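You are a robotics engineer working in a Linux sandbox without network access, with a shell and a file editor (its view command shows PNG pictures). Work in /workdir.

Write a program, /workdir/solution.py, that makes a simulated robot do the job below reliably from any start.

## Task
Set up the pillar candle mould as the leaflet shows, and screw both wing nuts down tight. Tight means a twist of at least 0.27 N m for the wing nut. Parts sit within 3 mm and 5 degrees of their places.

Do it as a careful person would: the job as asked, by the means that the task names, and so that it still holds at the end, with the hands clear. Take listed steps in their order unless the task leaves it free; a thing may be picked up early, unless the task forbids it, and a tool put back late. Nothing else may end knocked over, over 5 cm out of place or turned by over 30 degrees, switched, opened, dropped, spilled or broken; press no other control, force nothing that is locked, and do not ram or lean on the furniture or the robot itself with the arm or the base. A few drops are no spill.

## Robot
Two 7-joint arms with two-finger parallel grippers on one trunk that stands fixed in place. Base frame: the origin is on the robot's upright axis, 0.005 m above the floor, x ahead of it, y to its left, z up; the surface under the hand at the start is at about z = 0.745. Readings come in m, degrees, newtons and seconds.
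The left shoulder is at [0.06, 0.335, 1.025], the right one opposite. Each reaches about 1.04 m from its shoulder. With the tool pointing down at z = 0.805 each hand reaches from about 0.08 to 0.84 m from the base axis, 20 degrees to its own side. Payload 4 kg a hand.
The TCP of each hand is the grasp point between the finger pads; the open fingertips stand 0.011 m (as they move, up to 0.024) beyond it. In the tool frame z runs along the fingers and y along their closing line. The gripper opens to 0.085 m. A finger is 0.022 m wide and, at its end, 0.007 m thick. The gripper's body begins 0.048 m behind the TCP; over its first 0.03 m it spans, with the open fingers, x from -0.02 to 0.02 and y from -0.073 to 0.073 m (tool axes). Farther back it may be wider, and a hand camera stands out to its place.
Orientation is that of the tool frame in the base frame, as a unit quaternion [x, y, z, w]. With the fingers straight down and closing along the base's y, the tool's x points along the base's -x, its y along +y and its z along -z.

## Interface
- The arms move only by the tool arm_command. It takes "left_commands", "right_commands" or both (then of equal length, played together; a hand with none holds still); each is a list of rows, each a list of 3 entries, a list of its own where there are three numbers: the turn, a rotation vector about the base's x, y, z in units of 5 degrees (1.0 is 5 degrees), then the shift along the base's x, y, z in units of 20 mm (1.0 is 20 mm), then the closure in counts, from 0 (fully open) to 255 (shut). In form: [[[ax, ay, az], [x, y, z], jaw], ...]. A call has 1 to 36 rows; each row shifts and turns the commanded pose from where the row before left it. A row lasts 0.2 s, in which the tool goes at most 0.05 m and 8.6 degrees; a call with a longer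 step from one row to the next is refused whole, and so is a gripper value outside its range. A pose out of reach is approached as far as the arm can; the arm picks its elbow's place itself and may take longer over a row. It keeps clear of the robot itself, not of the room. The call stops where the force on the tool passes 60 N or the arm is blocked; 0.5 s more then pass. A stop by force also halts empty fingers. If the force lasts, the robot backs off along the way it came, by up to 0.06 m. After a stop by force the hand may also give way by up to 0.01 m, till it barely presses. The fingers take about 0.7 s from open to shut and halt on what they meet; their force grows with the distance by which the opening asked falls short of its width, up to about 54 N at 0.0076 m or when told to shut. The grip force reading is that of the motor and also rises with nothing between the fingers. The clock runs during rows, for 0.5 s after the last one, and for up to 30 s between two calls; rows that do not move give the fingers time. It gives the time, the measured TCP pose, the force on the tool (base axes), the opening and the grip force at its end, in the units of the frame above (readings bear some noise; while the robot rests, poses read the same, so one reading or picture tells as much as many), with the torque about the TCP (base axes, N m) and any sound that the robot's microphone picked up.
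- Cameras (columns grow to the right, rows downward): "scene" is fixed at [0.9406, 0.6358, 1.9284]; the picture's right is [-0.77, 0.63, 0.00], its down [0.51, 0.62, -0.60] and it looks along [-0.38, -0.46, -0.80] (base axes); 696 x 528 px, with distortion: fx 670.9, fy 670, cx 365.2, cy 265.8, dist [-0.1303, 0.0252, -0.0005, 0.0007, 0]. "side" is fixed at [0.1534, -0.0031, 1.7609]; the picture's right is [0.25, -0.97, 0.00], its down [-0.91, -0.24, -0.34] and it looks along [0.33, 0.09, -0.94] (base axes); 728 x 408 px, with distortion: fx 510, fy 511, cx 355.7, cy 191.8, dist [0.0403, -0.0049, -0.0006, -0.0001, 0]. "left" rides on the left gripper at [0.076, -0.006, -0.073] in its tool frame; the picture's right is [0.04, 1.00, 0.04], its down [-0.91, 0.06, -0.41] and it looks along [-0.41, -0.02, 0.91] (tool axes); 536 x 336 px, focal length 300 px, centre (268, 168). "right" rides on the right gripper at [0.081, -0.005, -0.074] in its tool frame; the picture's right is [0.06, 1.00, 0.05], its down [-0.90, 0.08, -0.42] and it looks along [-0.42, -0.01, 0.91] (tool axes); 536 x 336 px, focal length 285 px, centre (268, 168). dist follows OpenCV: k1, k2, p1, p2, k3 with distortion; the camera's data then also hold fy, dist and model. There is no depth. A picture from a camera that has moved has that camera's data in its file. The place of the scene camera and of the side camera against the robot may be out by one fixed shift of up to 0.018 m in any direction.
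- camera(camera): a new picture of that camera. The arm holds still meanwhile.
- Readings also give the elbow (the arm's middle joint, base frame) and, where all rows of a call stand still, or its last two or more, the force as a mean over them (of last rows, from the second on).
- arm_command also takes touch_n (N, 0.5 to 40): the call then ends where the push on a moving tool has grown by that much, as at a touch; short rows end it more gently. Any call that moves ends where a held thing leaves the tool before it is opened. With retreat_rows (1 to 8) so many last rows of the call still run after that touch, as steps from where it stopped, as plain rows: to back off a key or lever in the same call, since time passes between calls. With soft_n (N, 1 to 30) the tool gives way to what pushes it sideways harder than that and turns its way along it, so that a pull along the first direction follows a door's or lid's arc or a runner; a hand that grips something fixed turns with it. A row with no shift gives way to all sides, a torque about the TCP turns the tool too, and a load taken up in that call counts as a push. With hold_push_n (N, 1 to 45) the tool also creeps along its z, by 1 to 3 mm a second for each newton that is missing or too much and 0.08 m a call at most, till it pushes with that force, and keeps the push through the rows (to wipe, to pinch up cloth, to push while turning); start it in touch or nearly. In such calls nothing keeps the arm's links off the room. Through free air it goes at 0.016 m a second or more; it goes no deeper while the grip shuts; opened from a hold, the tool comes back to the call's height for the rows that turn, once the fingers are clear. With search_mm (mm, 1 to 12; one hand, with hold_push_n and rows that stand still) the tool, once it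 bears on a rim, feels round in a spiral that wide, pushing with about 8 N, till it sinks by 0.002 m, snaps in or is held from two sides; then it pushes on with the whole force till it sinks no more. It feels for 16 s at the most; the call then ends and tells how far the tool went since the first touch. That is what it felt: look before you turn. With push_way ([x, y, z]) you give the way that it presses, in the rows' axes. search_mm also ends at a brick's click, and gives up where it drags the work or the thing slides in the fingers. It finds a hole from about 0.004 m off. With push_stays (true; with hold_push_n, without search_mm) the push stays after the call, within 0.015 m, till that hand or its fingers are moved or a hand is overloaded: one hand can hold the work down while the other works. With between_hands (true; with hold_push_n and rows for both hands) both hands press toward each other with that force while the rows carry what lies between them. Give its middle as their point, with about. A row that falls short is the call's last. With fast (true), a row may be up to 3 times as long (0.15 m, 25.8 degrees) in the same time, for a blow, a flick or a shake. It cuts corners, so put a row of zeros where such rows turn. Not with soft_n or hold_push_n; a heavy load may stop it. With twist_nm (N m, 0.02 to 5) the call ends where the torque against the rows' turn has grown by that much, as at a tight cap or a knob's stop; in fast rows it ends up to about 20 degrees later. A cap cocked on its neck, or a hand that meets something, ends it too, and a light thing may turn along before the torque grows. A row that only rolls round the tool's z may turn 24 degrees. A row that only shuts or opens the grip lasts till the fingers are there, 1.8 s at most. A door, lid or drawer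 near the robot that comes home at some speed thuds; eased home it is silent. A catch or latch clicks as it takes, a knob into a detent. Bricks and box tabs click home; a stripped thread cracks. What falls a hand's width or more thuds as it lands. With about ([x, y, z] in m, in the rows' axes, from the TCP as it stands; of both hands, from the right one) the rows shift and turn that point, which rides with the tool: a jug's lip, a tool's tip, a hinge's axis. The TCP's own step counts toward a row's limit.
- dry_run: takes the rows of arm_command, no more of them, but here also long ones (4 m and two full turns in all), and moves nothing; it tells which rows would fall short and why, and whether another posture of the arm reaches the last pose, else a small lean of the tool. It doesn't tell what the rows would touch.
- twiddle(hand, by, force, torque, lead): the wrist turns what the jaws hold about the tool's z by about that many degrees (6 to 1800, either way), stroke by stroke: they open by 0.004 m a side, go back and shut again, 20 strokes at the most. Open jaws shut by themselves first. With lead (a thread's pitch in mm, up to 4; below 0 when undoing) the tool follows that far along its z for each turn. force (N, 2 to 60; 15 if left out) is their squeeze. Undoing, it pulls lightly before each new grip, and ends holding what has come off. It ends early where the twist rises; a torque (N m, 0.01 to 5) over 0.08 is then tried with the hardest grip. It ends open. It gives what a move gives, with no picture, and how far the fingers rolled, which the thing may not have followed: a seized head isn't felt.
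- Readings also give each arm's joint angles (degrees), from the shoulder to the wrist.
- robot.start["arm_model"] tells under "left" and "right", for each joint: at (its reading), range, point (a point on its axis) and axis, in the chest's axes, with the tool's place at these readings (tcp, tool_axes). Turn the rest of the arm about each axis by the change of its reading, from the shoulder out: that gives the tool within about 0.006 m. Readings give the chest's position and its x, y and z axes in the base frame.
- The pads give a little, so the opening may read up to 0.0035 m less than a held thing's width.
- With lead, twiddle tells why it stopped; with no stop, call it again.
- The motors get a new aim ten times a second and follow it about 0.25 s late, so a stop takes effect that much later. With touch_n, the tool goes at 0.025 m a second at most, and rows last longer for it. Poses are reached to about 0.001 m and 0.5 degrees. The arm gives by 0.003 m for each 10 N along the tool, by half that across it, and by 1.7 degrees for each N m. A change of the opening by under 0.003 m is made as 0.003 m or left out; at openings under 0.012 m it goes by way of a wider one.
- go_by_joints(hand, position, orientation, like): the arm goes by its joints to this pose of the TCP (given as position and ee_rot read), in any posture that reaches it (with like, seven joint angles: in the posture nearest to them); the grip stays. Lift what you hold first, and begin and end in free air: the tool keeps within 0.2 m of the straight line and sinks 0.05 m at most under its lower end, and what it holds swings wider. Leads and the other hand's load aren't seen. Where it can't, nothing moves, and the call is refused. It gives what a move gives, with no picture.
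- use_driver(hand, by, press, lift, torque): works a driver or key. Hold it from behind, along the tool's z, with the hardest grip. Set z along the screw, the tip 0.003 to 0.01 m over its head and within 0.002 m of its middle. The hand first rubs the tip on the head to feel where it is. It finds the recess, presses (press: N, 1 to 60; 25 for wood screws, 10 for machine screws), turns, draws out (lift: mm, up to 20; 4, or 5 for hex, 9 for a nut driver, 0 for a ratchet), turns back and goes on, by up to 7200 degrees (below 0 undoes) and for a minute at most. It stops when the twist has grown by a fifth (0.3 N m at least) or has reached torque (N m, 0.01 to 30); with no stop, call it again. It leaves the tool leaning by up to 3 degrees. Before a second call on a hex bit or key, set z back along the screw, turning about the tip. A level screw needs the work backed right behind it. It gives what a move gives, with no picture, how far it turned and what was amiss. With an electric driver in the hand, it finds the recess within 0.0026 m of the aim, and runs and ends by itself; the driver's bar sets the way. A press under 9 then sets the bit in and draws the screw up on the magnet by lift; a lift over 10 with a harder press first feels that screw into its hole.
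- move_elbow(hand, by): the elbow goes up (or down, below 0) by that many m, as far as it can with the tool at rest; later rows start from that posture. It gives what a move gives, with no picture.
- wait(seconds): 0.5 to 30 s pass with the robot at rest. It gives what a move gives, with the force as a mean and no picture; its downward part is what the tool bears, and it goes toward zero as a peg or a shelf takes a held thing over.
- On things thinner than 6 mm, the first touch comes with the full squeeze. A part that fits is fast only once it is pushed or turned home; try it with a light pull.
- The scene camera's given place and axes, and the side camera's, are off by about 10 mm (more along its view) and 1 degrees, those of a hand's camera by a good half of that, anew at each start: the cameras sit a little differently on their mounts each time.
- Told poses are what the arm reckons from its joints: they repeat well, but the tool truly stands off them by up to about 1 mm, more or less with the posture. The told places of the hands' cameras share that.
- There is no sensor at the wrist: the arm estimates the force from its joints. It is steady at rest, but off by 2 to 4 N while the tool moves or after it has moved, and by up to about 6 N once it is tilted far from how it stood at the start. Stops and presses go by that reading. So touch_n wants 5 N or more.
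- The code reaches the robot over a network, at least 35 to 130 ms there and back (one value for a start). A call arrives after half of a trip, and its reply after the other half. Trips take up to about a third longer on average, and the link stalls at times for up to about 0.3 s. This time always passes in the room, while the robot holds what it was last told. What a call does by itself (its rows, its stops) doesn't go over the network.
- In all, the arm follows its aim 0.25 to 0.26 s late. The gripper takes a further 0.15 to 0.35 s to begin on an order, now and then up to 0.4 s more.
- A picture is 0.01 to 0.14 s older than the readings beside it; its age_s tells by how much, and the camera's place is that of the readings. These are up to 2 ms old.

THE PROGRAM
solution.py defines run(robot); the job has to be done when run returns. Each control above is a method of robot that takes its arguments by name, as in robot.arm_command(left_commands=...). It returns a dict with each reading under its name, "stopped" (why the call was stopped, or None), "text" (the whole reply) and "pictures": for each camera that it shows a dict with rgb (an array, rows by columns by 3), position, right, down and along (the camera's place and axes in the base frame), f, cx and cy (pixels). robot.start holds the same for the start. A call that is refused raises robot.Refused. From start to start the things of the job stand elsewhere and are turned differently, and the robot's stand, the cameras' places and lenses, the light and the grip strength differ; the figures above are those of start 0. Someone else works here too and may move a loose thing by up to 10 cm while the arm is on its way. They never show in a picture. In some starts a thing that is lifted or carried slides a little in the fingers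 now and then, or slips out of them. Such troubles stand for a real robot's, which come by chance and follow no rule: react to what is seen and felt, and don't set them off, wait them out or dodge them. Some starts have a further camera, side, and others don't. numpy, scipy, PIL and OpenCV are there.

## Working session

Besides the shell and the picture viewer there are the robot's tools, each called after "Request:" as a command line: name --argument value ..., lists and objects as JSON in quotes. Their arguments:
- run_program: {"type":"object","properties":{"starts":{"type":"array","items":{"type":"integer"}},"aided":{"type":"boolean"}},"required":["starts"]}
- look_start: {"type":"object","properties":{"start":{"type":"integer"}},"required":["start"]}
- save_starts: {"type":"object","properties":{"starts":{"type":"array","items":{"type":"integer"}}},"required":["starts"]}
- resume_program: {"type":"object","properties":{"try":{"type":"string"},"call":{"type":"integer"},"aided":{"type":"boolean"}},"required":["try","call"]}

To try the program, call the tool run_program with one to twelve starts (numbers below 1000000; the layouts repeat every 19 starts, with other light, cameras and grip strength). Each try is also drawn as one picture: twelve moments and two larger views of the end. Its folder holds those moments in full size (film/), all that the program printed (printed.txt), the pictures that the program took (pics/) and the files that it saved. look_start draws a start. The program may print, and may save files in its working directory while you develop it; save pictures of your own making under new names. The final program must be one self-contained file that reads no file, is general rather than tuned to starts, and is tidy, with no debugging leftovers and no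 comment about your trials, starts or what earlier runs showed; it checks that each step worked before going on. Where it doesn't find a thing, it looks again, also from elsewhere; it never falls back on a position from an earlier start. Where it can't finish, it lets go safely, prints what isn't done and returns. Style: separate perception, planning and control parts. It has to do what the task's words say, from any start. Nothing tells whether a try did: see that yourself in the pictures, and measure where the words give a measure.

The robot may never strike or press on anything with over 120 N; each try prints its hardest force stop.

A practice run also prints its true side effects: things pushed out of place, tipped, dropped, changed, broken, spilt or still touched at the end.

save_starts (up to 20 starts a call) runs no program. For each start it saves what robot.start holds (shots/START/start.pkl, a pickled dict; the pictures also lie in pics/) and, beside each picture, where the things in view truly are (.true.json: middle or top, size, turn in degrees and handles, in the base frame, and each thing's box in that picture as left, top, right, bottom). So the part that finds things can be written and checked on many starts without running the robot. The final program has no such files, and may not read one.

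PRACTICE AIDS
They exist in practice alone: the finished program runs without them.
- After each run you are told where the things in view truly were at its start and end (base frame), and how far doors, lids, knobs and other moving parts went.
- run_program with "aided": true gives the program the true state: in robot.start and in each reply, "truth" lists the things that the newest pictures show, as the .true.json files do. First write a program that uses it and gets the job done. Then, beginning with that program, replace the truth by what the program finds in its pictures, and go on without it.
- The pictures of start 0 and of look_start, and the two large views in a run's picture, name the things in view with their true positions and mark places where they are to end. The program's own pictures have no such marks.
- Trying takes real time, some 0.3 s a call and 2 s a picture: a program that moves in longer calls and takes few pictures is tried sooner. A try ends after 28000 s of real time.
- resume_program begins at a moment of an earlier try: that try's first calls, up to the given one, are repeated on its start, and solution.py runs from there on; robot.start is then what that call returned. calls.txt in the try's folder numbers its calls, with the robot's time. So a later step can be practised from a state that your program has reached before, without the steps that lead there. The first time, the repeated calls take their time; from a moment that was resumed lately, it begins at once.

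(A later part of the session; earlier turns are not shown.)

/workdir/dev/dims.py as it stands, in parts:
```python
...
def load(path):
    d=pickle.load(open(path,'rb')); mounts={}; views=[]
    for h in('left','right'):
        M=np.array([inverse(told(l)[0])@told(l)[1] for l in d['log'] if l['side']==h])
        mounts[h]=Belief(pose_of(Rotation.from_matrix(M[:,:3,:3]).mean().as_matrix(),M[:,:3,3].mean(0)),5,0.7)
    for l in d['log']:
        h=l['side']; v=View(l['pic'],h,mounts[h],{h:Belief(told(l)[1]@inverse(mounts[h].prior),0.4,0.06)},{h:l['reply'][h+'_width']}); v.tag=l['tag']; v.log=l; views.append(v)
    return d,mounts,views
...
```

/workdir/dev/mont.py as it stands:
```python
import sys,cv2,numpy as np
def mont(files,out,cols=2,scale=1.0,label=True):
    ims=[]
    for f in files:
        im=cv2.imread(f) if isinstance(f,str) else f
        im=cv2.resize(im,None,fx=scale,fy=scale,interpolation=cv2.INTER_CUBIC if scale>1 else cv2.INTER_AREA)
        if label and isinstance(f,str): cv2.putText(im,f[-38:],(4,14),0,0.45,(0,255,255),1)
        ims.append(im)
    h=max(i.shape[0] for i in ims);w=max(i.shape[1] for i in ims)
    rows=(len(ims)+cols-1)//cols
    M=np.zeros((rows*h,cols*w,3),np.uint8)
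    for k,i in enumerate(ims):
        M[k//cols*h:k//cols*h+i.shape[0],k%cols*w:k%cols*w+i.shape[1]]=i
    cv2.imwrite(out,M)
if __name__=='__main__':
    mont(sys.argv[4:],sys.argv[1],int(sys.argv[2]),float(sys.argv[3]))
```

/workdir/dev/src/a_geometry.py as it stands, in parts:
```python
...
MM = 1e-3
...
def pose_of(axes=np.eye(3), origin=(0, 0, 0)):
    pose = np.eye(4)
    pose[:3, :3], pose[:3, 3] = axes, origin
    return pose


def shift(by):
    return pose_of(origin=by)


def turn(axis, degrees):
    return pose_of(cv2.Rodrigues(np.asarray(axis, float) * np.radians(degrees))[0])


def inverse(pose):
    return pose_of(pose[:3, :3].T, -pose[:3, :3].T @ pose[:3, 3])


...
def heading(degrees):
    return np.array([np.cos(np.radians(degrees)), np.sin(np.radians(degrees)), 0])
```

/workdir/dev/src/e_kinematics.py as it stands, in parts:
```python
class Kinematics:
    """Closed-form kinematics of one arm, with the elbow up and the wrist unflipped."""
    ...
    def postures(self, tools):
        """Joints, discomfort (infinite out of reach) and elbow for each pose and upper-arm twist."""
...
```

View /workdir/start0/pics/000_scene.png

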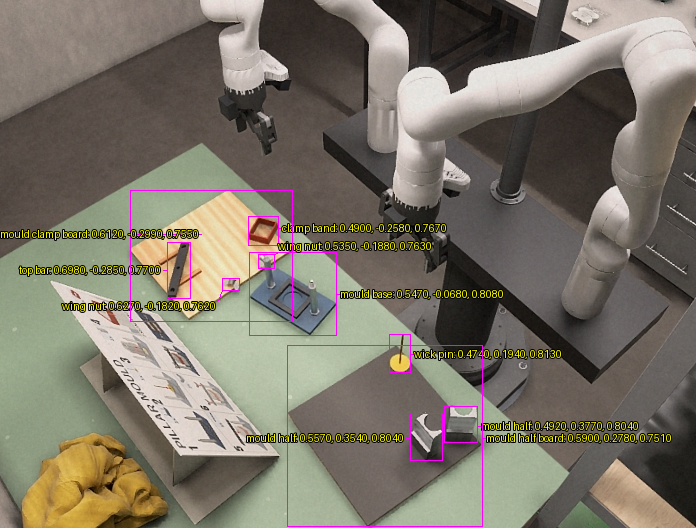

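View /workdir/start0/pics/000_side.png

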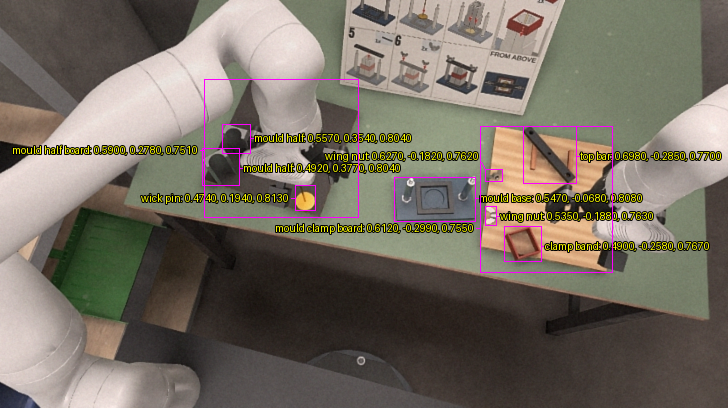

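```bash
cd /workdir && cat > dev/exlib.py <<'EOF'
import pickle,time
np.set_printoptions(precision=2,suppress=True,linewidth=200)
DOWN=turn(Y,180)
def tipof(w): return (11+np.sqrt(57.15**2-(w/2-5)**2)-43.1)*MM
def jawof(w): return float(np.clip((85.2-w)/0.336,0,255))
class A:
    def __init__(s,robot,side):
        s.robot,s.side=robot,side; s.read(robot.start); s.jaw=jawof(s.w/MM) if robot.start[side+'_grip_force']<5 else 255; s.C=s.T.copy()
        c=robot.camera(camera=side)['pictures'][side]
        s.mount=inverse(s.T)@pose_of(Rotation.from_matrix(np.c_[c['right'],c['down'],c['along']]).as_matrix(),c['position'])
        m=robot.start.get('arm_model') or pickle.load(open('/workdir/shots/1/start.pkl','rb'))['arm_model']
        s.k=Kinematics(m[side],np.array(robot.start['chest position']))
    def read(s,r):
        s.last=r; s.T=pose_of(Rotation.from_quat(r[s.side+'_ee_rot']).as_matrix(),r[s.side+'_position'])
        s.f=np.array(r[s.side+'_ft_force']); s.t=np.array(r[s.side+'_ft_torque']); s.w=r[s.side+'_width']; s.q=np.array(r[s.side+'_joint angles'])
    def say(s,tag,full=False):
        print(f"{s.last['clock']:6.1f} {s.side} {tag}: p",s.T[:3,3]/MM,'err',s.err(s.C),'f',s.f,'t',s.t,'w',s.w,'g',s.last[s.side+'_grip_force'],s.last['stopped'])
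        if full: print('     TEXT',[l for l in s.last['text'].split('\n') if not l.startswith(('left_','right_','chest','clock','truth'))], [k for k in s.last if not k.startswith(('left_','right_','chest'))])
    def send(s,rows,**k):
        r=s.robot.arm_command(**{s.side+'_commands':rows},**k); s.read(r); return r
    def go(s,T,step=0.04,ang=8,**k):
        d=T[:3,3]-s.C[:3,3]; w=Rotation.from_matrix(T[:3,:3]@s.C[:3,:3].T).as_rotvec(degrees=True)
        n=max(1,int(np.ceil(max(np.linalg.norm(d)/step,np.linalg.norm(w)/ang))))
        rows=[[list(w/n/5),list(d/n/0.02),s.jaw]]*n; s.C=T.copy()
        for i in range(0,n,36):
            r=s.send(rows[i:i+36],**k)
            if r['stopped']: s.say('STOP',1); s.C=s.T.copy(); break
        return r
    def by(s,v,**k): return s.go(shift(v)@s.C,**k)
    def still(s,n=3,**k):
        r=s.send([[[0,0,0],[0,0,0],s.jaw]]*n,**k); return r
    def err(s,T):
        return np.r_[(s.T[:3,3]-T[:3,3])*1000,Rotation.from_matrix(s.T[:3,:3]@T[:3,:3].T).as_rotvec(degrees=True)]
    def cost(s,Ts):
        q,c,e=s.k.postures(Ts); c=c+abs(q-s.q).max(-1)/200+np.where(e[...,1]>0.45,np.inf,0); c[np.isnan(c)]=np.inf
        return q,c
    def jump(s,T):
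        q,c=s.cost([T])
        if not np.isfinite(c.min()): print('NO REACH'); return False
        q=q[:,c.argmin()]
        try: r=s.robot.go_by_joints(hand=s.side,position=list(T[:3,3]),orientation=list(Rotation.from_matrix(T[:3,:3]).as_quat()),like=list(q[0]))
        except s.robot.Refused as e: print('REFUSED',e); return False
        s.read(r); s.C=T.copy()
        if r['stopped']: s.say('JUMPSTOP',1); s.C=s.T.copy()
        return True
    def grip(s,w):
        s.jaw=jawof(w); s.still(1); s.say(f'grip {w:.1f}')
    def eye(s,target,az,el,dist):
        a=heading(az)*np.cos(np.radians(el))-Z*np.sin(np.radians(el)); r=heading(az+90)
        return pose_of(np.c_[r,np.cross(a,r),a],target-a*dist)@turn(X,-5)@inverse(s.mount)
    def shoot(s,tag=''):
        r=s.robot.camera(camera=s.side)
        LOG.append(dict(tag=tag,side=s.side,pic=r['pictures'][s.side],reply={k:v for k,v in s.last.items() if k!='pictures'},cam={k:v for k,v in r.items() if k!='pictures'}))
        pickle.dump(dict(log=LOG,start=s.robot.start),open('log.pkl','wb'))
        return r.get('truth',[])
    def tell(s,name,tag=''):
        T=[t for t in s.shoot(tag) if t['name']==name]
        for t in T: print('   TRUE',tag,name,t['centre'],t['yaw'],t['tilt'],t['foot_top_z'],{k:v for k,v in t.items() if k not in('name','centre','yaw','tilt','foot_top_z','size','box')})
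        return T
    def up(s,z=1.03): s.go(shift(Z*max(0,z-s.C[2,3]))@s.C)
    def over(s,T,z=1.03):
        s.up(z); return s.jump(shift(Z*(z-T[2,3]))@T)
    def park(a): a.up(); a.jump(shift([0.32,0.3,1.1] if a.side=='left' else [0.32,-0.45,1.1])@turn(Z,25 if a.side=='left' else -10)@DOWN)
    def best(s,pairs):
        c=[s.cost([p[0]])[1].min()+s.cost([p[1]])[1].min() for p in pairs]; return pairs[int(np.argmin(c))]
LOG=[]
EOF
cat > dev/ex1.py <<'EOF'
def run(robot):
    L,R=A(robot,'left'),A(robot,'right')
    T=robot.start['truth']; g=lambda n:[t for t in T if t['name']==n]
    foot=lambda t:shift(t['centre'][:2]+[t['foot_top_z'][0]])@turn(Z,t['yaw'])
    b=g('mould base')[0]; k=b['size'][0]/0.170; m=k*MM; B=foot(b)
    R.park()
    def carry(a,name,P,Gs,Ds,w,squeeze,drop):
        p,d=a.best([(P@G,D@G) for G in Gs for D in Ds])
        a.over(p); a.grip(w+16); a.go(shift(Z*0.04)@p); a.tell(name,'pre'); a.go(p,step=0.01); a.grip(w-squeeze); a.tell(name,'held'); a.by(Z*0.03,step=.01); a.tell(name,'lifted'); a.say('lift')
        a.over(d,1.06); a.go(shift(Z*drop)@d); a.tell(name,'hover'); a.say('hover')
        a.go(shift(-Z*0.002)@d,step=0.005,touch_n=7); print('   short by',(a.T[:3,3]-d[:3,3])/MM); a.say('down',1); a.tell(name,'down'); return d
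    def leave(a,name,w):
        a.grip(w+10); a.tell(name,'free'); a.by(Z*0.05,step=.01); a.up(); a.tell(name,'away')
    carry(L,'wick pin',foot(g('wick pin')[0]),[shift(Z*(100*m+tipof(4)))@turn(Z,a)@DOWN for a in range(0,360,45)],[B@shift(Z*9*m)@turn(Z,a) for a in range(0,360,45)],4,4,0.02)
    leave(L,'wick pin',4)
    for t,yaw in zip(g('mould half'),(0,180)):
        carry(L,'mould half',foot(t)@shift(-X*14*m),[shift(X*12*m+Z*(78*m+tipof(49)))@turn(Z,a)@DOWN for a in (0,180)],[B@turn(Z,yaw)@shift(Z*12*m+X*0.5*MM)],50*k,4,0.02)
        leave(L,'mould half',50*k)
    L.park()
    d=carry(R,'clamp band',foot(g('clamp band')[0]),[shift(Z*(15*m+tipof(56)))@turn(Z,a)@DOWN for a in (0,180)],[B@turn(Z,a)@shift(Z*57*m) for a in (0,180)],57*k,4,0.07)
EOF
cat > dev/mk.sh <<'EOF'
#!/bin/bash
cd /workdir; cat dev/src/a_geometry.py dev/src/e_kinematics.py dev/exlib.py dev/$1.py > solution.py
EOF
chmod +x dev/mk.sh; dev/mk.sh ex1
```

```text
(no output)
```

Request:
run_program --starts '[1]' --aided true

```text
start 1: the program ran to its end; ended at 120 s after 85 calls; force stops 0; side effects: mould half on the floor; mould band is still touched; picture: runs/007_start1/film.png
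truly, at the start (base frame, m): mould base middle [0.517, -0.042, 0.814], turned -172.0 degrees; wick pin middle [0.644, 0.299, 0.818], turned 12.0 degrees; mould half middle [0.42, 0.143, 0.81], turned 108.0 degrees; mould half middle [0.646, 0.2, 0.81], turned 118.0 degrees; clamp band middle [0.376, -0.263, 0.773], turned -147.0 degrees; top bar middle [0.575, -0.351, 0.775], turned -85.0 degrees; wing nut middle [0.5, -0.446, 0.768], turned 140.0 degrees; wing nut middle [0.444, -0.384, 0.768], turned -98.0 degrees; mould clamp board middle [0.49, -0.358, 0.76], turned -85.0 degrees; mould half board middle [0.551, 0.225, 0.756], turned -107.0 degrees; mould leaflet middle [0.782, -0.105, 0.883], turned -96.0 degrees
truly, at the end (base frame, m): mould base middle [0.517, -0.042, 0.814], turned -172.0 degrees; wick pin middle [0.517, -0.042, 0.816], turned 8.0 degrees; mould half middle [0.22, -0.465, 0.014], turned 102.0 degrees; mould half middle [0.531, -0.04, 0.811], turned 8.0 degrees; clamp band middle [0.519, -0.042, 0.817], turned -172.0 degrees; top bar middle [0.575, -0.351, 0.775], turned -85.0 degrees; wing nut middle [0.5, -0.446, 0.768], turned 140.0 degrees; wing nut middle [0.444, -0.384, 0.768], turned -98.0 degrees; mould leaflet middle [0.782, -0.105, 0.883], turned -96.0 degrees; mould half board middle [0.551, 0.225, 0.756], turned -107.0 degrees; mould clamp board middle [0.49, -0.358, 0.76], turned -85.0 degrees
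 102.0 97 [-0.006, 0.033] {}
   TRUE hover mould half [0.532, -0.04, 0.831] 8.0 0 [0.782, 0.88] {}
  75.3 left hover: p [529.1 -40.3 880.9] err [ 0.   -0.    0.4   0.12 -0.11  0.26] f [-0.5 -1.  -1.3] t [ 0.13 -0.09 -0.22] w 0.0488 g 20.5 None
   short by [-1.1  0.1 -0.2]
  76.9 left down: p [528.  -40.2 860.3] err [-1.1   0.1   1.8   0.11  0.01  0.15] f [-3.3 -0.9  0.8] t [ 0.41 -0.07 -0.03] w 0.0488 g 19.7 None
     TEXT ["left joints allow a turn about the tool's z of: [260.0, -160.0]"] ['stopped', 'text', 'clock', "left joints allow a turn about the tool's z of", 'truth', 'pictures']
   TRUE down mould half [0.22, -0.465, 0.014] 102.0 97 [-0.006, 0.033] {}
   TRUE down mould half [0.531, -0.04, 0.811] 8.0 0 [0.762, 0.86] {}
  78.1 left grip 58.8: p [529.3 -40.2 858.3] err [ 0.2   0.1  -0.2   0.22  0.13  0.15] f [-0.6  0.6 -1.8] t [ 0.02 -0.16 -0.06] w 0.0596 g 0.0 None
   TRUE free mould half [0.22, -0.465, 0.014] 102.0 97 [-0.006, 0.033] {}
   TRUE free mould half [0.531, -0.04, 0.811] 8.0 0 [0.762, 0.86] {}
   TRUE away mould half [0.22, -0.465, 0.014] 102.0 97 [-0.006, 0.033] {}
   TRUE away mould half [0.531, -0.04, 0.811] 8.0 0 [0.762, 0.86] {}
 103.2 right grip 71.7: p [ 376.  -262.9 1030.3] err [ 0.    0.1   0.3  -0.07  0.22 -0.01] f [-0.3  0.  -0.2] t [ 0.24 -0.03 -0.04] w 0.0724 g 0.1 None
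   TRUE pre clamp band [0.376, -0.263, 0.773] -147.0 0 [0.762, 0.783] {}
 107.6 right grip 51.7: p [ 375.8 -263.3  796.7] err [-0.2  -0.3  -0.16 -0.07  0.22  0.1 ] f [-1.2 -0.8  1.7] t [ 0.36 -0.18  0.13] w 0.0552 g 19.7 None
   TRUE held clamp band [0.377, -0.263, 0.773] -147.0 0 [0.762, 0.783] {}
   TRUE lifted clamp band [0.376, -0.263, 0.803] -147.0 0 [0.792, 0.814] {}
 109.0 right lift: p [ 375.6 -262.7  827.1] err [-0.4   0.3   0.24 -0.07  0.22  0.1 ] f [ 1.1  0.3 -1.2] t [ 0.29  0.21 -0.04] w 0.0552 g 19.1 None
   TRUE hover clamp band [0.518, -0.043, 0.888] -172.0 0 [0.877, 0.899] {}
 115.9 right hover: p [516.9 -42.3 911.7] err [-0.1  -0.3   0.18 -0.11 -0.12  0.02] f [-0.9  0.   0.1] t [ 0.05 -0.21  0.1 ] w 0.0552 g 19.1 None
   short by [ 0.3   0.4  -1.02]
 119.5 right down: p [517.3 -41.6 840.5] err [ 0.3   0.4   0.98 -0.09 -0.35  0.02] f [-0.4 -0.8  3.7] t [ 0.33 -0.03  0.03] w 0.0552 g 19.4 None
     TEXT ["right joints allow a turn about the tool's z of: [190.0, -240.0]"] ['stopped', 'text', 'clock', "right joints allow a turn about the tool's z of", 'truth', 'pictures']
   TRUE down clamp band [0.519, -0.042, 0.817] -172.0 0 [0.806, 0.828] {}
```

```bash
cd /workdir && head -60 runs/007_start1/printed.txt; ls runs/007_start1/pics
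```

```text
  12.0 left grip 20.0: p [ 644.6  299.  1030.1] err [ 0.6   0.    0.1  -0.01  0.11  0.17] f [-3.   0.6 -0.8] t [-0.03 -0.47 -0.17] w 0.0204 g 0.0 None
   TRUE pre wick pin [0.644, 0.299, 0.818] 12.0 0 [0.761, 0.876] {}
  16.1 left grip 0.0: p [644.  298.9 883.1] err [ 0.   -0.1  -0.52  0.1   0.13  0.17] f [-0.6 -0.4 -1.2] t [ 0.05 -0.16  0.04] w 0.004 g 30.0 None
   TRUE held wick pin [0.644, 0.299, 0.818] 12.0 0 [0.761, 0.876] {}
   TRUE lifted wick pin [0.643, 0.299, 0.849] 12.0 0 [0.791, 0.906] {}
  17.5 left lift: p [643.9 298.5 913.7] err [-0.1  -0.5   0.08 -0.01  0.11  0.17] f [-1.9  0.1 -2.7] t [-0.05 -0.25 -0.03] w 0.004 g 29.7 None
   TRUE hover wick pin [0.516, -0.042, 0.838] 8.0 0 [0.78, 0.896] {}
  22.7 left hover: p [517.  -42.2 902.5] err [ 0.   -0.2   0.09 -0.12  0.11  0.15] f [ 0.1 -1.3 -2.2] t [ 0.26  0.06 -0.09] w 0.004 g 29.6 None
   short by [ 0.2  -0.3  -2.01]
  24.3 left down: p [517.2 -42.3 880.4] err [ 0.2  -0.3  -0.01 -0.02  0.23  0.15] f [ 0.  -1.7 -2.4] t [ 0.21 -0.07  0.02] w 0.004 g 30.1 None
     TEXT ["left joints allow a turn about the tool's z of: [70.0, -340.0]"] ['stopped', 'text', 'clock', "left joints allow a turn about the tool's z of", 'truth', 'pictures']
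   TRUE down wick pin [0.517, -0.042, 0.816] 8.0 0 [0.758, 0.873] {}
  25.5 left grip 14.0: p [517.3 -42.2 880.4] err [ 0.3  -0.2  -0.01 -0.13  0.22  0.15] f [-0.1 -1.7 -2.2] t [ 0.19 -0.07  0.02] w 0.014 g 0.1 None
   TRUE free wick pin [0.517, -0.042, 0.816] 8.0 0 [0.758, 0.873] {}
   TRUE away wick pin [0.517, -0.042, 0.816] 8.0 0 [0.758, 0.873] {}
  36.2 left grip 64.8: p [ 420.2  141.3 1029.8] err [-0.4   0.16 -0.2  -0.32 -0.05 -0.02] f [0.1 1.2 0.2] t [-0.04 -0.16 -0.16] w 0.0648 g 0.1 None
   TRUE pre mould half [0.42, 0.143, 0.81] 108.0 0 [0.761, 0.858] {}
   TRUE pre mould half [0.646, 0.2, 0.81] 118.0 0 [0.761, 0.858] {}
  40.3 left grip 44.8: p [420.8 141.2 859.3] err [ 0.2   0.06  0.51 -0.25  0.04 -0.02] f [0.8 1.3 1. ] t [-0.17  0.17 -0.08] w 0.0488 g 20.6 None
   TRUE held mould half [0.42, 0.143, 0.81] 108.0 0 [0.761, 0.858] {}
   TRUE held mould half [0.646, 0.2, 0.81] 118.0 0 [0.761, 0.858] {}
   TRUE lifted mould half [0.42, 0.143, 0.839] 108.0 0 [0.791, 0.888] {}
   TRUE lifted mould half [0.646, 0.2, 0.81] 118.0 0 [0.761, 0.858] {}
  41.7 left lift: p [420.4 141.5 888.6] err [-0.2   0.36 -0.19 -0.25  0.04 -0.02] f [-0.5 -0.7 -0.8] t [ 0.09 -0.14 -0.27] w 0.0488 g 20.2 None
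  45.8 left JUMPSTOP: p [ 456.6   94.8 1070.4] err [-48.3  138.5   10.4   -1.53  -0.35 -58.05] f [ 1.2 -0.3 -0.7] t [ 0.06  0.07 -0.01] w 0.0448 g 0.1 stopped (left hand): the held thing left the tool; the commanded pose is now the measured one
     TEXT ['heard: thud', 'stopped (left hand): the held thing left the tool; the commanded pose is now the measured one'] ['stopped', 'text', 'clock', 'heard', 'stopped (left hand)', 'truth', 'pictures']
   TRUE hover mould half [0.22, -0.465, 0.014] 102.0 97 [-0.006, 0.033] {}
   TRUE hover mould half [0.646, 0.2, 0.81] 118.0 0 [0.761, 0.858] {}
  48.0 left hover: p [504.8 -43.4 880.7] err [-0.1   0.3   0.2   0.36 -0.2   0.26] f [-1.4  1.8 -0.8] t [-0.24 -0.2  -0.08] w 0.0448 g 0.0 None
   short by [-0.7  0.5 -1.4]
  49.6 left down: p [504.2 -43.2 859.1] err [-0.7   0.5   0.6   0.24 -0.21  0.02] f [ 0.   1.4 -1.6] t [-0.21  0.04  0.07] w 0.0448 g 0.1 None
     TEXT ["left joints allow a turn about the tool's z of: [260.0, -160.0]"] ['stopped', 'text', 'clock', "left joints allow a turn about the tool's z of", 'truth', 'pictures']
   TRUE down mould half [0.22, -0.465, 0.014] 102.0 97 [-0.006, 0.033] {}
   TRUE down mould half [0.646, 0.2, 0.81] 118.0 0 [0.761, 0.858] {}
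  50.8 left grip 58.8: p [504.1 -43.1 858.9] err [-0.8   0.6   0.4  -0.24  0.1   0.02] f [-1.5  1.1 -0.3] t [-0.12 -0.32 -0.01] w 0.0588 g 0.0 None
   TRUE free mould half [0.22, -0.465, 0.014] 102.0 97 [-0.006, 0.033] {}
   TRUE free mould half [0.646, 0.2, 0.81] 118.0 0 [0.761, 0.858] {}
   TRUE away mould half [0.22, -0.465, 0.014] 102.0 97 [-0.006, 0.033] {}
   TRUE away mould half [0.646, 0.2, 0.81] 118.0 0 [0.761, 0.858] {}
  60.9 left grip 64.8: p [ 647.   198.3 1029.6] err [ 0.08  0.02 -0.4  -0.1   0.06  0.15] f [ 0.7 -0.7 -0.8] t [ 0.11 -0.15 -0.16] w 0.0648 g 0.1 None
   TRUE pre mould half [0.22, -0.465, 0.014] 102.0 97 [-0.006, 0.033] {}
   TRUE pre mould half [0.646, 0.2, 0.81] 118.0 0 [0.761, 0.858] {}
  65.8 left grip 44.8: p [646.9 198.  859. ] err [-0.02 -0.28  0.21 -0.1   0.06  0.15] f [0.4 0.7 1.1] t [-0.08 -0.03  0.02] w 0.0488 g 19.9 None
   TRUE held mould half [0.22, -0.465, 0.014] 102.0 97 [-0.006, 0.033] {}
   TRUE held mould half [0.646, 0.2, 0.81] 118.0 0 [0.761, 0.858] {}
   TRUE lifted mould half [0.22, -0.465, 0.014] 102.0 97 [-0.006, 0.033] {}
   TRUE lifted mould half [0.646, 0.201, 0.84] 118.0 0 [0.791, 0.888] {}
  67.2 left lift: p [647.  198.4 889. ] err [ 0.08  0.12  0.21 -0.1   0.06 -0.01] f [-0.7  0.8 -4.6] t [-0.05 -0.09 -0.27] w 0.0488 g 19.7 None
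   TRUE hover mould half [0.22, -0.465, 0.014] 102.0 97 [-0.006, 0.033] {}
   TRUE hover mould half [0.532, -0.04, 0.831] 8.0 0 [0.782, 0.88] {}
  75.3 left hover: p [529.1 -40.3 880.9] err [ 0.   -0.    0.4   0.12 -0.11  0.26] f [-0.5 -1.  -1.3] t [ 0.13 -0.09 -0.22] w 0.0488 g 20.5 None
   short by [-1.1  0.1 -0.2]
  76.9 left down: p [528.  -40.2 860.3] err [-1.1   0.1   1.8   0.11  0.01  0.15] f [-3.3 -0.9  0.8] t [ 0.41 -0.07 -0.03] w 0.0488 g 19.7 None
     TEXT ["left joints allow a turn about the tool's z of: [260.0, -160.0]"] ['stopped', 'text', 'clock', "left joints allow a turn about the tool's z of", 'truth', 'pictures']
   TRUE down mould half [0.22, -0.465, 0.014] 102.0 97 [-0.006, 0.033] {}
   TRUE down mould half [0.531, -0.04, 0.811] 8.0 0 [0.762, 0.86] {}
  78.1 left grip 58.8: p [529.3 -40.2 858.3] err [ 0.2   0.1  -0.2   0.22  0.13  0.15] f [-0.6  0.6 -1.8] t [ 0.02 -0.16 -0.06] w 0.0596 g 0.0 None
   TRUE free mould half [0.22, -0.465, 0.014] 102.0 97 [-0.006, 0.033] {}
   TRUE free mould half [0.531, -0.04, 0.811] 8.0 0 [0.762, 0.86] {}
   TRUE away mould half [0.22, -0.465, 0.014] 102.0 97 [-0.006, 0.033] {}
000_left.json
000_left.png
000_right.json
000_right.png
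000_scene.json
000_scene.png
000_side.json
000_side.png
001_left.json
001_left.png
002_right.json
002_right.png
011_left.json
011_left.png
014_left.json
014_left.png
016_left.json
016_left.png
021_left.json
021_left.png
024_left.json
024_left.png
026_left.json
026_left.png
029_left.json
029_left.png
035_left.json
035_left.png
039_left.json
039_left.png
041_left.json
041_left.png
046_left.json
046_left.png
048_left.json
048_left.png
050_left.json
050_left.png
054_left.json
054_left.png
060_left.json
060_left.png
064_left.json
064_left.png
066_left.json
066_left.png
071_left.json
071_left.png
073_left.json
073_left.png
075_left.json
075_left.png
079_left.json
079_left.png
088_right.json
088_right.png
092_right.json
092_right.png
094_right.json
094_right.png
099_right.json
099_right.png
101_right.json
101_right.png
```

View /workdir/runs/007_start1/film.png

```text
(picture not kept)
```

```bash
cd /workdir && cat > dev/ex1.py <<'EOF'
def run(robot):
    L,R=A(robot,'left'),A(robot,'right')
    T=robot.start['truth']; g=lambda n:[t for t in T if t['name']==n]
    foot=lambda t:shift(t['centre'][:2]+[t['foot_top_z'][0]])@turn(Z,t['yaw'])
    b=g('mould base')[0]; k=b['size'][0]/0.170; m=k*MM; B=foot(b); print(k,b)
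    R.park()
    def carry(a,name,P,Gs,Ds,w,squeeze,drop):
        p,d=a.best([(P@G,D@G) for G in Gs for D in Ds])
        a.over(p); a.grip(w+16); a.go(shift(Z*0.04)@p); a.tell(name,'pre'); a.go(p,step=0.01); a.grip(w-squeeze); a.by(Z*0.03,step=.01); a.tell(name,'lifted'); a.say('lift')
        a.over(d,1.02); a.go(shift(Z*drop)@d); a.tell(name,'hover'); a.say('hover')
        a.go(shift(-Z*0.006)@d,step=0.004,touch_n=7); print('   short by',(a.T[:3,3]-d[:3,3])/MM); a.say('down',1); a.tell(name,'down'); return d
    def leave(a,name,w):
        a.grip(w+10); a.tell(name,'free'); a.by(Z*0.05,step=.01); a.up(); a.tell(name,'away')
    carry(L,'wick pin',foot(g('wick pin')[0]),[shift(Z*(100*m+tipof(4)))@turn(Z,a)@DOWN for a in range(0,360,45)],[B@shift(Z*8*m)@turn(Z,a) for a in range(0,360,45)],4,4,0.02)
    leave(L,'wick pin',4)
    for t,yaw in zip(g('mould half'),(0,180)):
        carry(L,'mould half',foot(t)@shift(-X*14*m),[shift(X*12*m+Z*(70*m+tipof(49)))@turn(Z,a)@DOWN for a in (0,180)],[B@turn(Z,yaw)@shift(Z*12*m+X*0.5*MM)],50*k,10,0.02)
        leave(L,'mould half',50*k)
    L.park()
    d=carry(R,'clamp band',foot(g('clamp band')[0]),[shift(Z*(15*m+tipof(56)))@turn(Z,a)@DOWN for a in (0,180)],[B@turn(Z,a)@shift(Z*57*m) for a in (0,180)],57*k,5,0.07)
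    leave(R,'clamp band',57*k)
    d=carry(R,'top bar',foot(g('top bar')[0]),[shift(Z*(-2*m+tipof(20)))@turn(Z,a)@DOWN for a in (0,180)],[B@turn(Z,a)@shift(Z*112*m) for a in (0,180)],20*k,10,0.03)
    leave(R,'top bar',20*k)
    for t in g('wing nut'):
        P=R.eye(np.array(t['centre']),0,88,0.14); R.over(P,0.95); R.go(P); R.tell('wing nut','nut')
    R.up()
EOF
dev/mk.sh ex1
```

```text
(no output)
```

Request:
run_program --starts '[20,21]' --aided true

```text
start 20: the program ran to its end; ended at 171 s after 115 calls; force stops 0; side effects: none; picture: runs/008_start20/film.png
truly, at the start (base frame, m): mould base middle [0.517, -0.042, 0.814], turned -172.0 degrees; wick pin middle [0.644, 0.299, 0.818], turned 12.0 degrees; mould half middle [0.42, 0.142, 0.81], turned 107.0 degrees; mould half middle [0.646, 0.2, 0.81], turned 118.0 degrees; clamp band middle [0.376, -0.263, 0.773], turned -147.0 degrees; top bar middle [0.575, -0.351, 0.775], turned -85.0 degrees; wing nut middle [0.502, -0.444, 0.768], turned 140.0 degrees; wing nut middle [0.441, -0.384, 0.768], turned -98.0 degrees; mould clamp board middle [0.49, -0.359, 0.76], turned -85.0 degrees; mould half board middle [0.551, 0.225, 0.756], turned -107.0 degrees; mould leaflet middle [0.782, -0.105, 0.883], turned -96.0 degrees
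truly, at the end (base frame, m): mould base middle [0.517, -0.042, 0.814], turned -172.0 degrees; wick pin middle [0.517, -0.042, 0.816], turned 8.0 degrees; mould half middle [0.504, -0.044, 0.811], turned -172.0 degrees; mould half middle [0.531, -0.04, 0.811], turned 8.0 degrees; clamp band middle [0.518, -0.042, 0.817], turned -172.0 degrees; top bar middle [0.518, -0.042, 0.865], turned 8.0 degrees; wing nut middle [0.502, -0.444, 0.768], turned 140.0 degrees; wing nut middle [0.441, -0.384, 0.768], turned -98.0 degrees; mould clamp board middle [0.49, -0.359, 0.76], turned -85.0 degrees; mould half board middle [0.551, 0.225, 0.756], turned -107.0 degrees; mould leaflet middle [0.782, -0.105, 0.883], turned -96.0 degrees
1 -0.06] f [1.9 0.5 0.6] t [ 0.01  0.05 -0.07] w 0.0195 g 61.7 None
   TRUE lifted top bar [0.575, -0.351, 0.805] -85.0 0 [0.8, 0.81] {}
 142.2 right lift: p [ 574.6 -350.9  823.2] err [-0.4   0.1   0.32  0.16  0.01 -0.06] f [ 1.   0.3 -1.8] t [0.12 0.05 0.  ] w 0.0195 g 62.6 None
   TRUE hover top bar [0.518, -0.041, 0.895] 8.0 0 [0.89, 0.9] {}
 148.5 right hover: p [516.8 -41.5 912.8] err [-0.2   0.5  -0.44 -0.11 -0.01 -0.2 ] f [ 0.8  1.  -1.4] t [-0.14 -0.02  0.02] w 0.0195 g 62.8 None
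 151.3 right STOP: p [516.9 -41.8 884.1] err [-0.1   0.2   6.86 -0.11 -0.01 -0.2 ] f [ 0.6  0.1 -0.1] t [-0.13 -0.05 -0.05] w 0.0192 g 62.7 stopped in row 10 (right hand): the force on the tool changed by as much as was asked; the commanded pose now lies on the row's line, as far along as the tool got
     TEXT ["right joints allow a turn about the tool's z of: [190.0, -240.0]", "stopped in row 10 (right hand): the force on the tool changed by as much as was asked; the commanded pose now lies on the row's line, as far along as the tool got"] ['stopped', 'text', 'clock', "right joints allow a turn about the tool's z of", 'stopped in row 10 (right hand)', 'truth', 'pictures']
   short by [-0.1   0.2   0.86]
 151.3 right down: p [516.9 -41.8 884.1] err [0. 0. 0. 0. 0. 0.] f [ 0.6  0.1 -0.1] t [-0.13 -0.05 -0.05] w 0.0192 g 62.7 stopped in row 10 (right hand): the force on the tool changed by as much as was asked; the commanded pose now lies on the row's line, as far along as the tool got
     TEXT ["right joints allow a turn about the tool's z of: [190.0, -240.0]", "stopped in row 10 (right hand): the force on the tool changed by as much as was asked; the commanded pose now lies on the row's line, as far along as the tool got"] ['stopped', 'text', 'clock', "right joints allow a turn about the tool's z of", 'stopped in row 10 (right hand)', 'truth', 'pictures']
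   TRUE down top bar [0.518, -0.042, 0.865] 8.0 0 [0.86, 0.869] {}
 152.3 right grip 29.5: p [516.9 -41.8 884.2] err [0.  0.  0.1 0.  0.  0. ] f [ 1.   0.2 -0.4] t [-0.11 -0.02 -0.04] w 0.0296 g 0.1 None
   TRUE free top bar [0.518, -0.042, 0.865] 8.0 0 [0.86, 0.869] {}
   TRUE away top bar [0.518, -0.042, 0.865] 8.0 0 [0.86, 0.869] {}
   TRUE nut wing nut [0.502, -0.444, 0.768] 140.0 114 [0.756, 0.779] {}
   TRUE nut wing nut [0.441, -0.384, 0.768] -98.0 114 [0.756, 0.779] {}
   TRUE nut wing nut [0.502, -0.444, 0.768] 140.0 114 [0.756, 0.779] {}
   TRUE nut wing nut [0.441, -0.384, 0.768] -98.0 114 [0.756, 0.779] {}

start 21: the program ran to its end; ended at 165 s after 113 calls; force stops 0; side effects: none; picture: runs/008_start21/film.png
truly, at the start (base frame, m): mould base middle [0.551, 0.136, 0.812], turned -145.0 degrees; wick pin middle [0.53, 0.468, 0.816], turned 166.0 degrees; mould half middle [0.392, 0.373, 0.807], turned 97.0 degrees; mould half middle [0.542, 0.336, 0.807], turned 140.0 degrees; clamp band middle [0.446, -0.133, 0.77], turned 146.0 degrees; top bar middle [0.627, -0.139, 0.772], turned -90.0 degrees; wing nut middle [0.456, -0.25, 0.765], turned -106.0 degrees; wing nut middle [0.533, -0.252, 0.765], turned 70.0 degrees; mould half board middle [0.48, 0.449, 0.753], turned -84.0 degrees; mould clamp board middle [0.546, -0.139, 0.758], turned -90.0 degrees; mould leaflet middle [0.783, 0.179, 0.881], turned -83.0 degrees
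truly, at the end (base frame, m): mould base middle [0.551, 0.136, 0.812], turned -145.0 degrees; wick pin middle [0.551, 0.136, 0.813], turned 80.0 degrees; mould half middle [0.54, 0.128, 0.808], turned -145.0 degrees; mould half middle [0.563, 0.144, 0.808], turned 35.0 degrees; clamp band middle [0.552, 0.136, 0.814], turned 35.0 degrees; top bar middle [0.552, 0.136, 0.862], turned -145.0 degrees; wing nut middle [0.456, -0.25, 0.765], turned -106.0 degrees; wing nut middle [0.533, -0.252, 0.765], turned 70.0 degrees; mould clamp board middle [0.546, -0.139, 0.758], turned -90.0 degrees; mould half board middle [0.48, 0.449, 0.753], turned -84.0 degrees
.6] t [0.04 0.01 0.08] w 0.0193 g 81.7 None
   TRUE lifted top bar [0.627, -0.139, 0.802] -90.0 0 [0.797, 0.807] {}
 136.6 right lift: p [ 626.7 -139.   820.1] err [-0.3   0.    0.21  0.32  0.   -0.  ] f [ 0.6 -0.6 -0.2] t [ 0.19 -0.12  0.13] w 0.0193 g 81.2 None
NO REACH
   TRUE hover top bar [0.552, 0.136, 0.892] -145.0 0 [0.887, 0.897] {}
 140.6 right hover: p [551.  136.4 909.8] err [ 0.    0.4   0.2  -0.25  0.04 -0.2 ] f [ 0.3 -1.5 -1. ] t [ 0.27  0.08 -0.05] w 0.0193 g 82.1 None
 143.4 right STOP: p [550.9 136.6 880.7] err [-0.1   0.6   7.1  -0.18  0.18  0.02] f [-0.8  0.5 -0.1] t [ 0.09 -0.18  0.12] w 0.0193 g 81.6 stopped in row 10 (right hand): the force on the tool changed by as much as was asked; the commanded pose now lies on the row's line, as far along as the tool got
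     TEXT ["right joints allow a turn about the tool's z of: [180.0, -200.0]", "stopped in row 10 (right hand): the force on the tool changed by as much as was asked; the commanded pose now lies on the row's line, as far along as the tool got"] ['stopped', 'text', 'clock', "right joints allow a turn about the tool's z of", 'stopped in row 10 (right hand)', 'truth', 'pictures']
   short by [-0.1  0.6  1.1]
 143.4 right down: p [550.9 136.6 880.7] err [0. 0. 0. 0. 0. 0.] f [-0.8  0.5 -0.1] t [ 0.09 -0.18  0.12] w 0.0193 g 81.6 stopped in row 10 (right hand): the force on the tool changed by as much as was asked; the commanded pose now lies on the row's line, as far along as the tool got
     TEXT ["right joints allow a turn about the tool's z of: [180.0, -200.0]", "stopped in row 10 (right hand): the force on the tool changed by as much as was asked; the commanded pose now lies on the row's line, as far along as the tool got"] ['stopped', 'text', 'clock', "right joints allow a turn about the tool's z of", 'stopped in row 10 (right hand)', 'truth', 'pictures']
   TRUE down top bar [0.552, 0.136, 0.863] -145.0 0 [0.858, 0.868] {}
 144.6 right grip 29.4: p [551.  136.6 880.7] err [0.1 0.  0.  0.  0.  0. ] f [-0.5  0.8 -0.4] t [ 0.09 -0.19  0.1 ] w 0.0297 g 0.5 None
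   TRUE free top bar [0.552, 0.136, 0.862] -145.0 0 [0.857, 0.867] {}
   TRUE away top bar [0.552, 0.136, 0.862] -145.0 0 [0.857, 0.867] {}
   TRUE nut wing nut [0.456, -0.25, 0.765] -106.0 114 [0.753, 0.776] {}
   TRUE nut wing nut [0.533, -0.252, 0.765] 70.0 114 [0.753, 0.776] {}
   TRUE nut wing nut [0.456, -0.25, 0.765] -106.0 114 [0.753, 0.776] {}
   TRUE nut wing nut [0.533, -0.252, 0.765] 70.0 114 [0.753, 0.776] {}
```

```bash
cd /workdir && for s in 20 21; do grep -v TEXT runs/008_start$s/printed.txt | grep -E "^0\.|short|down|away" | cut -c1-190; done; cd runs; ls 008_start20/pics/*right.png; python ../dev/mont.py ../view/a.png 3 1 $(ls 008_start20/pics/*right.png | tail -12)
```

```text
0.9764705882352941 {'name': 'mould base', 'centre': [0.517, -0.042, 0.814], 'size': [0.166, 0.093, 0.128], 'yaw': -172.0, 'tilt': 0, 'foot_top_z': [0.751, 0.878]}
   short by [ 0.2   0.   -0.83]
  26.6 left down: p [517.2 -42.  880.6] err [0. 0. 0. 0. 0. 0.] f [0.  0.1 1.1] t [0.04 0.   0.26] w 0.004 g 67.1 stopped in row 7 (left hand): the force on the tool changed by as much as wa
   TRUE down wick pin [0.517, -0.042, 0.816] 8.0 0 [0.758, 0.873] {}
   TRUE away wick pin [0.517, -0.042, 0.816] 8.0 0 [0.758, 0.873] {}
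   short by [-0.8   0.   21.71]
  55.9 left down: p [504.1 -43.7 874.4] err [0. 0. 0. 0. 0. 0.] f [-2.3  0.8  0.5] t [-0.28 -0.29  0.03] w 0.0488 g 62.4 stopped in row 3 (left hand): the force on the tool changed by as muc
   TRUE down mould half [0.503, -0.044, 0.811] -172.0 1 [0.762, 0.86] {}
   TRUE down mould half [0.646, 0.2, 0.81] 118.0 0 [0.761, 0.858] {}
   TRUE away mould half [0.503, -0.044, 0.811] -172.0 0 [0.762, 0.86] {}
   TRUE away mould half [0.646, 0.2, 0.81] 118.0 0 [0.761, 0.858] {}
   short by [-1.1  -0.3  -0.09]
  83.5 left down: p [528.  -40.6 852.6] err [0. 0. 0. 0. 0. 0.] f [-2.   0.4  0.7] t [-0.01 -0.02  0.  ] w 0.0488 g 64.9 stopped in row 7 (left hand): the force on the tool changed by as muc
   TRUE down mould half [0.503, -0.044, 0.811] -172.0 0 [0.762, 0.86] {}
   TRUE down mould half [0.531, -0.04, 0.811] 8.0 0 [0.762, 0.86] {}
   TRUE away mould half [0.503, -0.044, 0.811] -172.0 0 [0.762, 0.86] {}
   TRUE away mould half [0.53, -0.04, 0.811] 8.0 0 [0.762, 0.86] {}
   short by [-0.3  -0.4  -0.72]
 126.4 right down: p [516.7 -42.4 840.8] err [0. 0. 0. 0. 0. 0.] f [0.3 0.6 1.3] t [-0.13 -0.11 -0.18] w 0.0552 g 41.0 stopped in row 20 (right hand): the force on the tool changed by as muc
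   TRUE down clamp band [0.518, -0.042, 0.817] -172.0 0 [0.806, 0.828] {}
   TRUE away clamp band [0.518, -0.042, 0.817] -172.0 0 [0.806, 0.828] {}
   short by [-0.1   0.2   0.86]
 151.3 right down: p [516.9 -41.8 884.1] err [0. 0. 0. 0. 0. 0.] f [ 0.6  0.1 -0.1] t [-0.13 -0.05 -0.05] w 0.0192 g 62.7 stopped in row 10 (right hand): the force on the tool changed by as 
   TRUE down top bar [0.518, -0.042, 0.865] 8.0 0 [0.86, 0.869] {}
   TRUE away top bar [0.518, -0.042, 0.865] 8.0 0 [0.86, 0.869] {}
0.9705882352941176 {'name': 'mould base', 'centre': [0.551, 0.136, 0.812], 'size': [0.165, 0.093, 0.127], 'yaw': -145.0, 'tilt': 0, 'foot_top_z': [0.748, 0.875]}
   short by [-0.4   0.1   0.51]
  24.3 left down: p [550.6 136.1 878.3] err [0. 0. 0. 0. 0. 0.] f [0.2 0.7 0.9] t [-0.05  0.05  0.03] w 0.0039 g 87.7 stopped in row 7 (left hand): the force on the tool changed by as much a
   TRUE down wick pin [0.551, 0.136, 0.813] 80.0 0 [0.756, 0.871] {}
   TRUE away wick pin [0.551, 0.136, 0.813] 80.0 0 [0.756, 0.87] {}
   short by [0.55 0.27 2.89]
  54.2 left down: p [541.6 129.3 852.1] err [0. 0. 0. 0. 0. 0.] f [ 1.8  0.1 -1.1] t [ 0.    0.07 -0.01] w 0.0484 g 81.3 stopped in row 7 (left hand): the force on the tool changed by as muc
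   TRUE down mould half [0.54, 0.128, 0.808] -145.0 0 [0.76, 0.857] {}
   TRUE down mould half [0.542, 0.336, 0.807] 140.0 0 [0.759, 0.856] {}
   TRUE away mould half [0.54, 0.128, 0.808] -145.0 0 [0.76, 0.857] {}
   TRUE away mould half [0.542, 0.336, 0.807] 140.0 0 [0.759, 0.856] {}
   short by [-0.35  0.13  0.69]
  81.2 left down: p [560.6 143.1 849.9] err [0. 0. 0. 0. 0. 0.] f [-1.5  0.3 -2.3] t [ 0.02 -0.14  0.07] w 0.0484 g 83.4 stopped in row 7 (left hand): the force on the tool changed by as muc
   TRUE down mould half [0.54, 0.128, 0.808] -145.0 0 [0.76, 0.857] {}
   TRUE down mould half [0.563, 0.144, 0.809] 35.0 0 [0.76, 0.857] {}
   TRUE away mould half [0.54, 0.128, 0.808] -145.0 0 [0.76, 0.857] {}
   TRUE away mould half [0.563, 0.144, 0.808] 35.0 0 [0.76, 0.857] {}
   short by [-0.4 -0.4  0.6]
 119.3 right down: p [550.6 135.6 838.7] err [0. 0. 0. 0. 0. 0.] f [ 0.4 -1.5  1.4] t [ 0.33  0.09 -0.06] w 0.0552 g 52.9 stopped in row 19 (right hand): the force on the tool changed by as 
   TRUE down clamp band [0.552, 0.136, 0.814] 35.0 0 [0.804, 0.825] {}
   TRUE away clamp band [0.552, 0.136, 0.814] 35.0 0 [0.804, 0.825] {}
   short by [-0.1  0.6  1.1]
 143.4 right down: p [550.9 136.6 880.7] err [0. 0. 0. 0. 0. 0.] f [-0.8  0.5 -0.1] t [ 0.09 -0.18  0.12] w 0.0193 g 81.6 stopped in row 10 (right hand): the force on the tool changed by as 
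   TRUE down top bar [0.552, 0.136, 0.863] -145.0 0 [0.858, 0.868] {}
   TRUE away top bar [0.552, 0.136, 0.862] -145.0 0 [0.857, 0.867] {}
008_start20/pics/000_right.png
008_start20/pics/002_right.png
008_start20/pics/087_right.png
008_start20/pics/092_right.png
008_start20/pics/097_right.png
008_start20/pics/099_right.png
008_start20/pics/101_right.png
008_start20/pics/105_right.png
008_start20/pics/111_right.png
008_start20/pics/115_right.png
008_start20/pics/120_right.png
008_start20/pics/122_right.png
008_start20/pics/125_right.png
008_start20/pics/128_right.png
008_start20/pics/133_right.png
008_start20/pics/137_right.png
```

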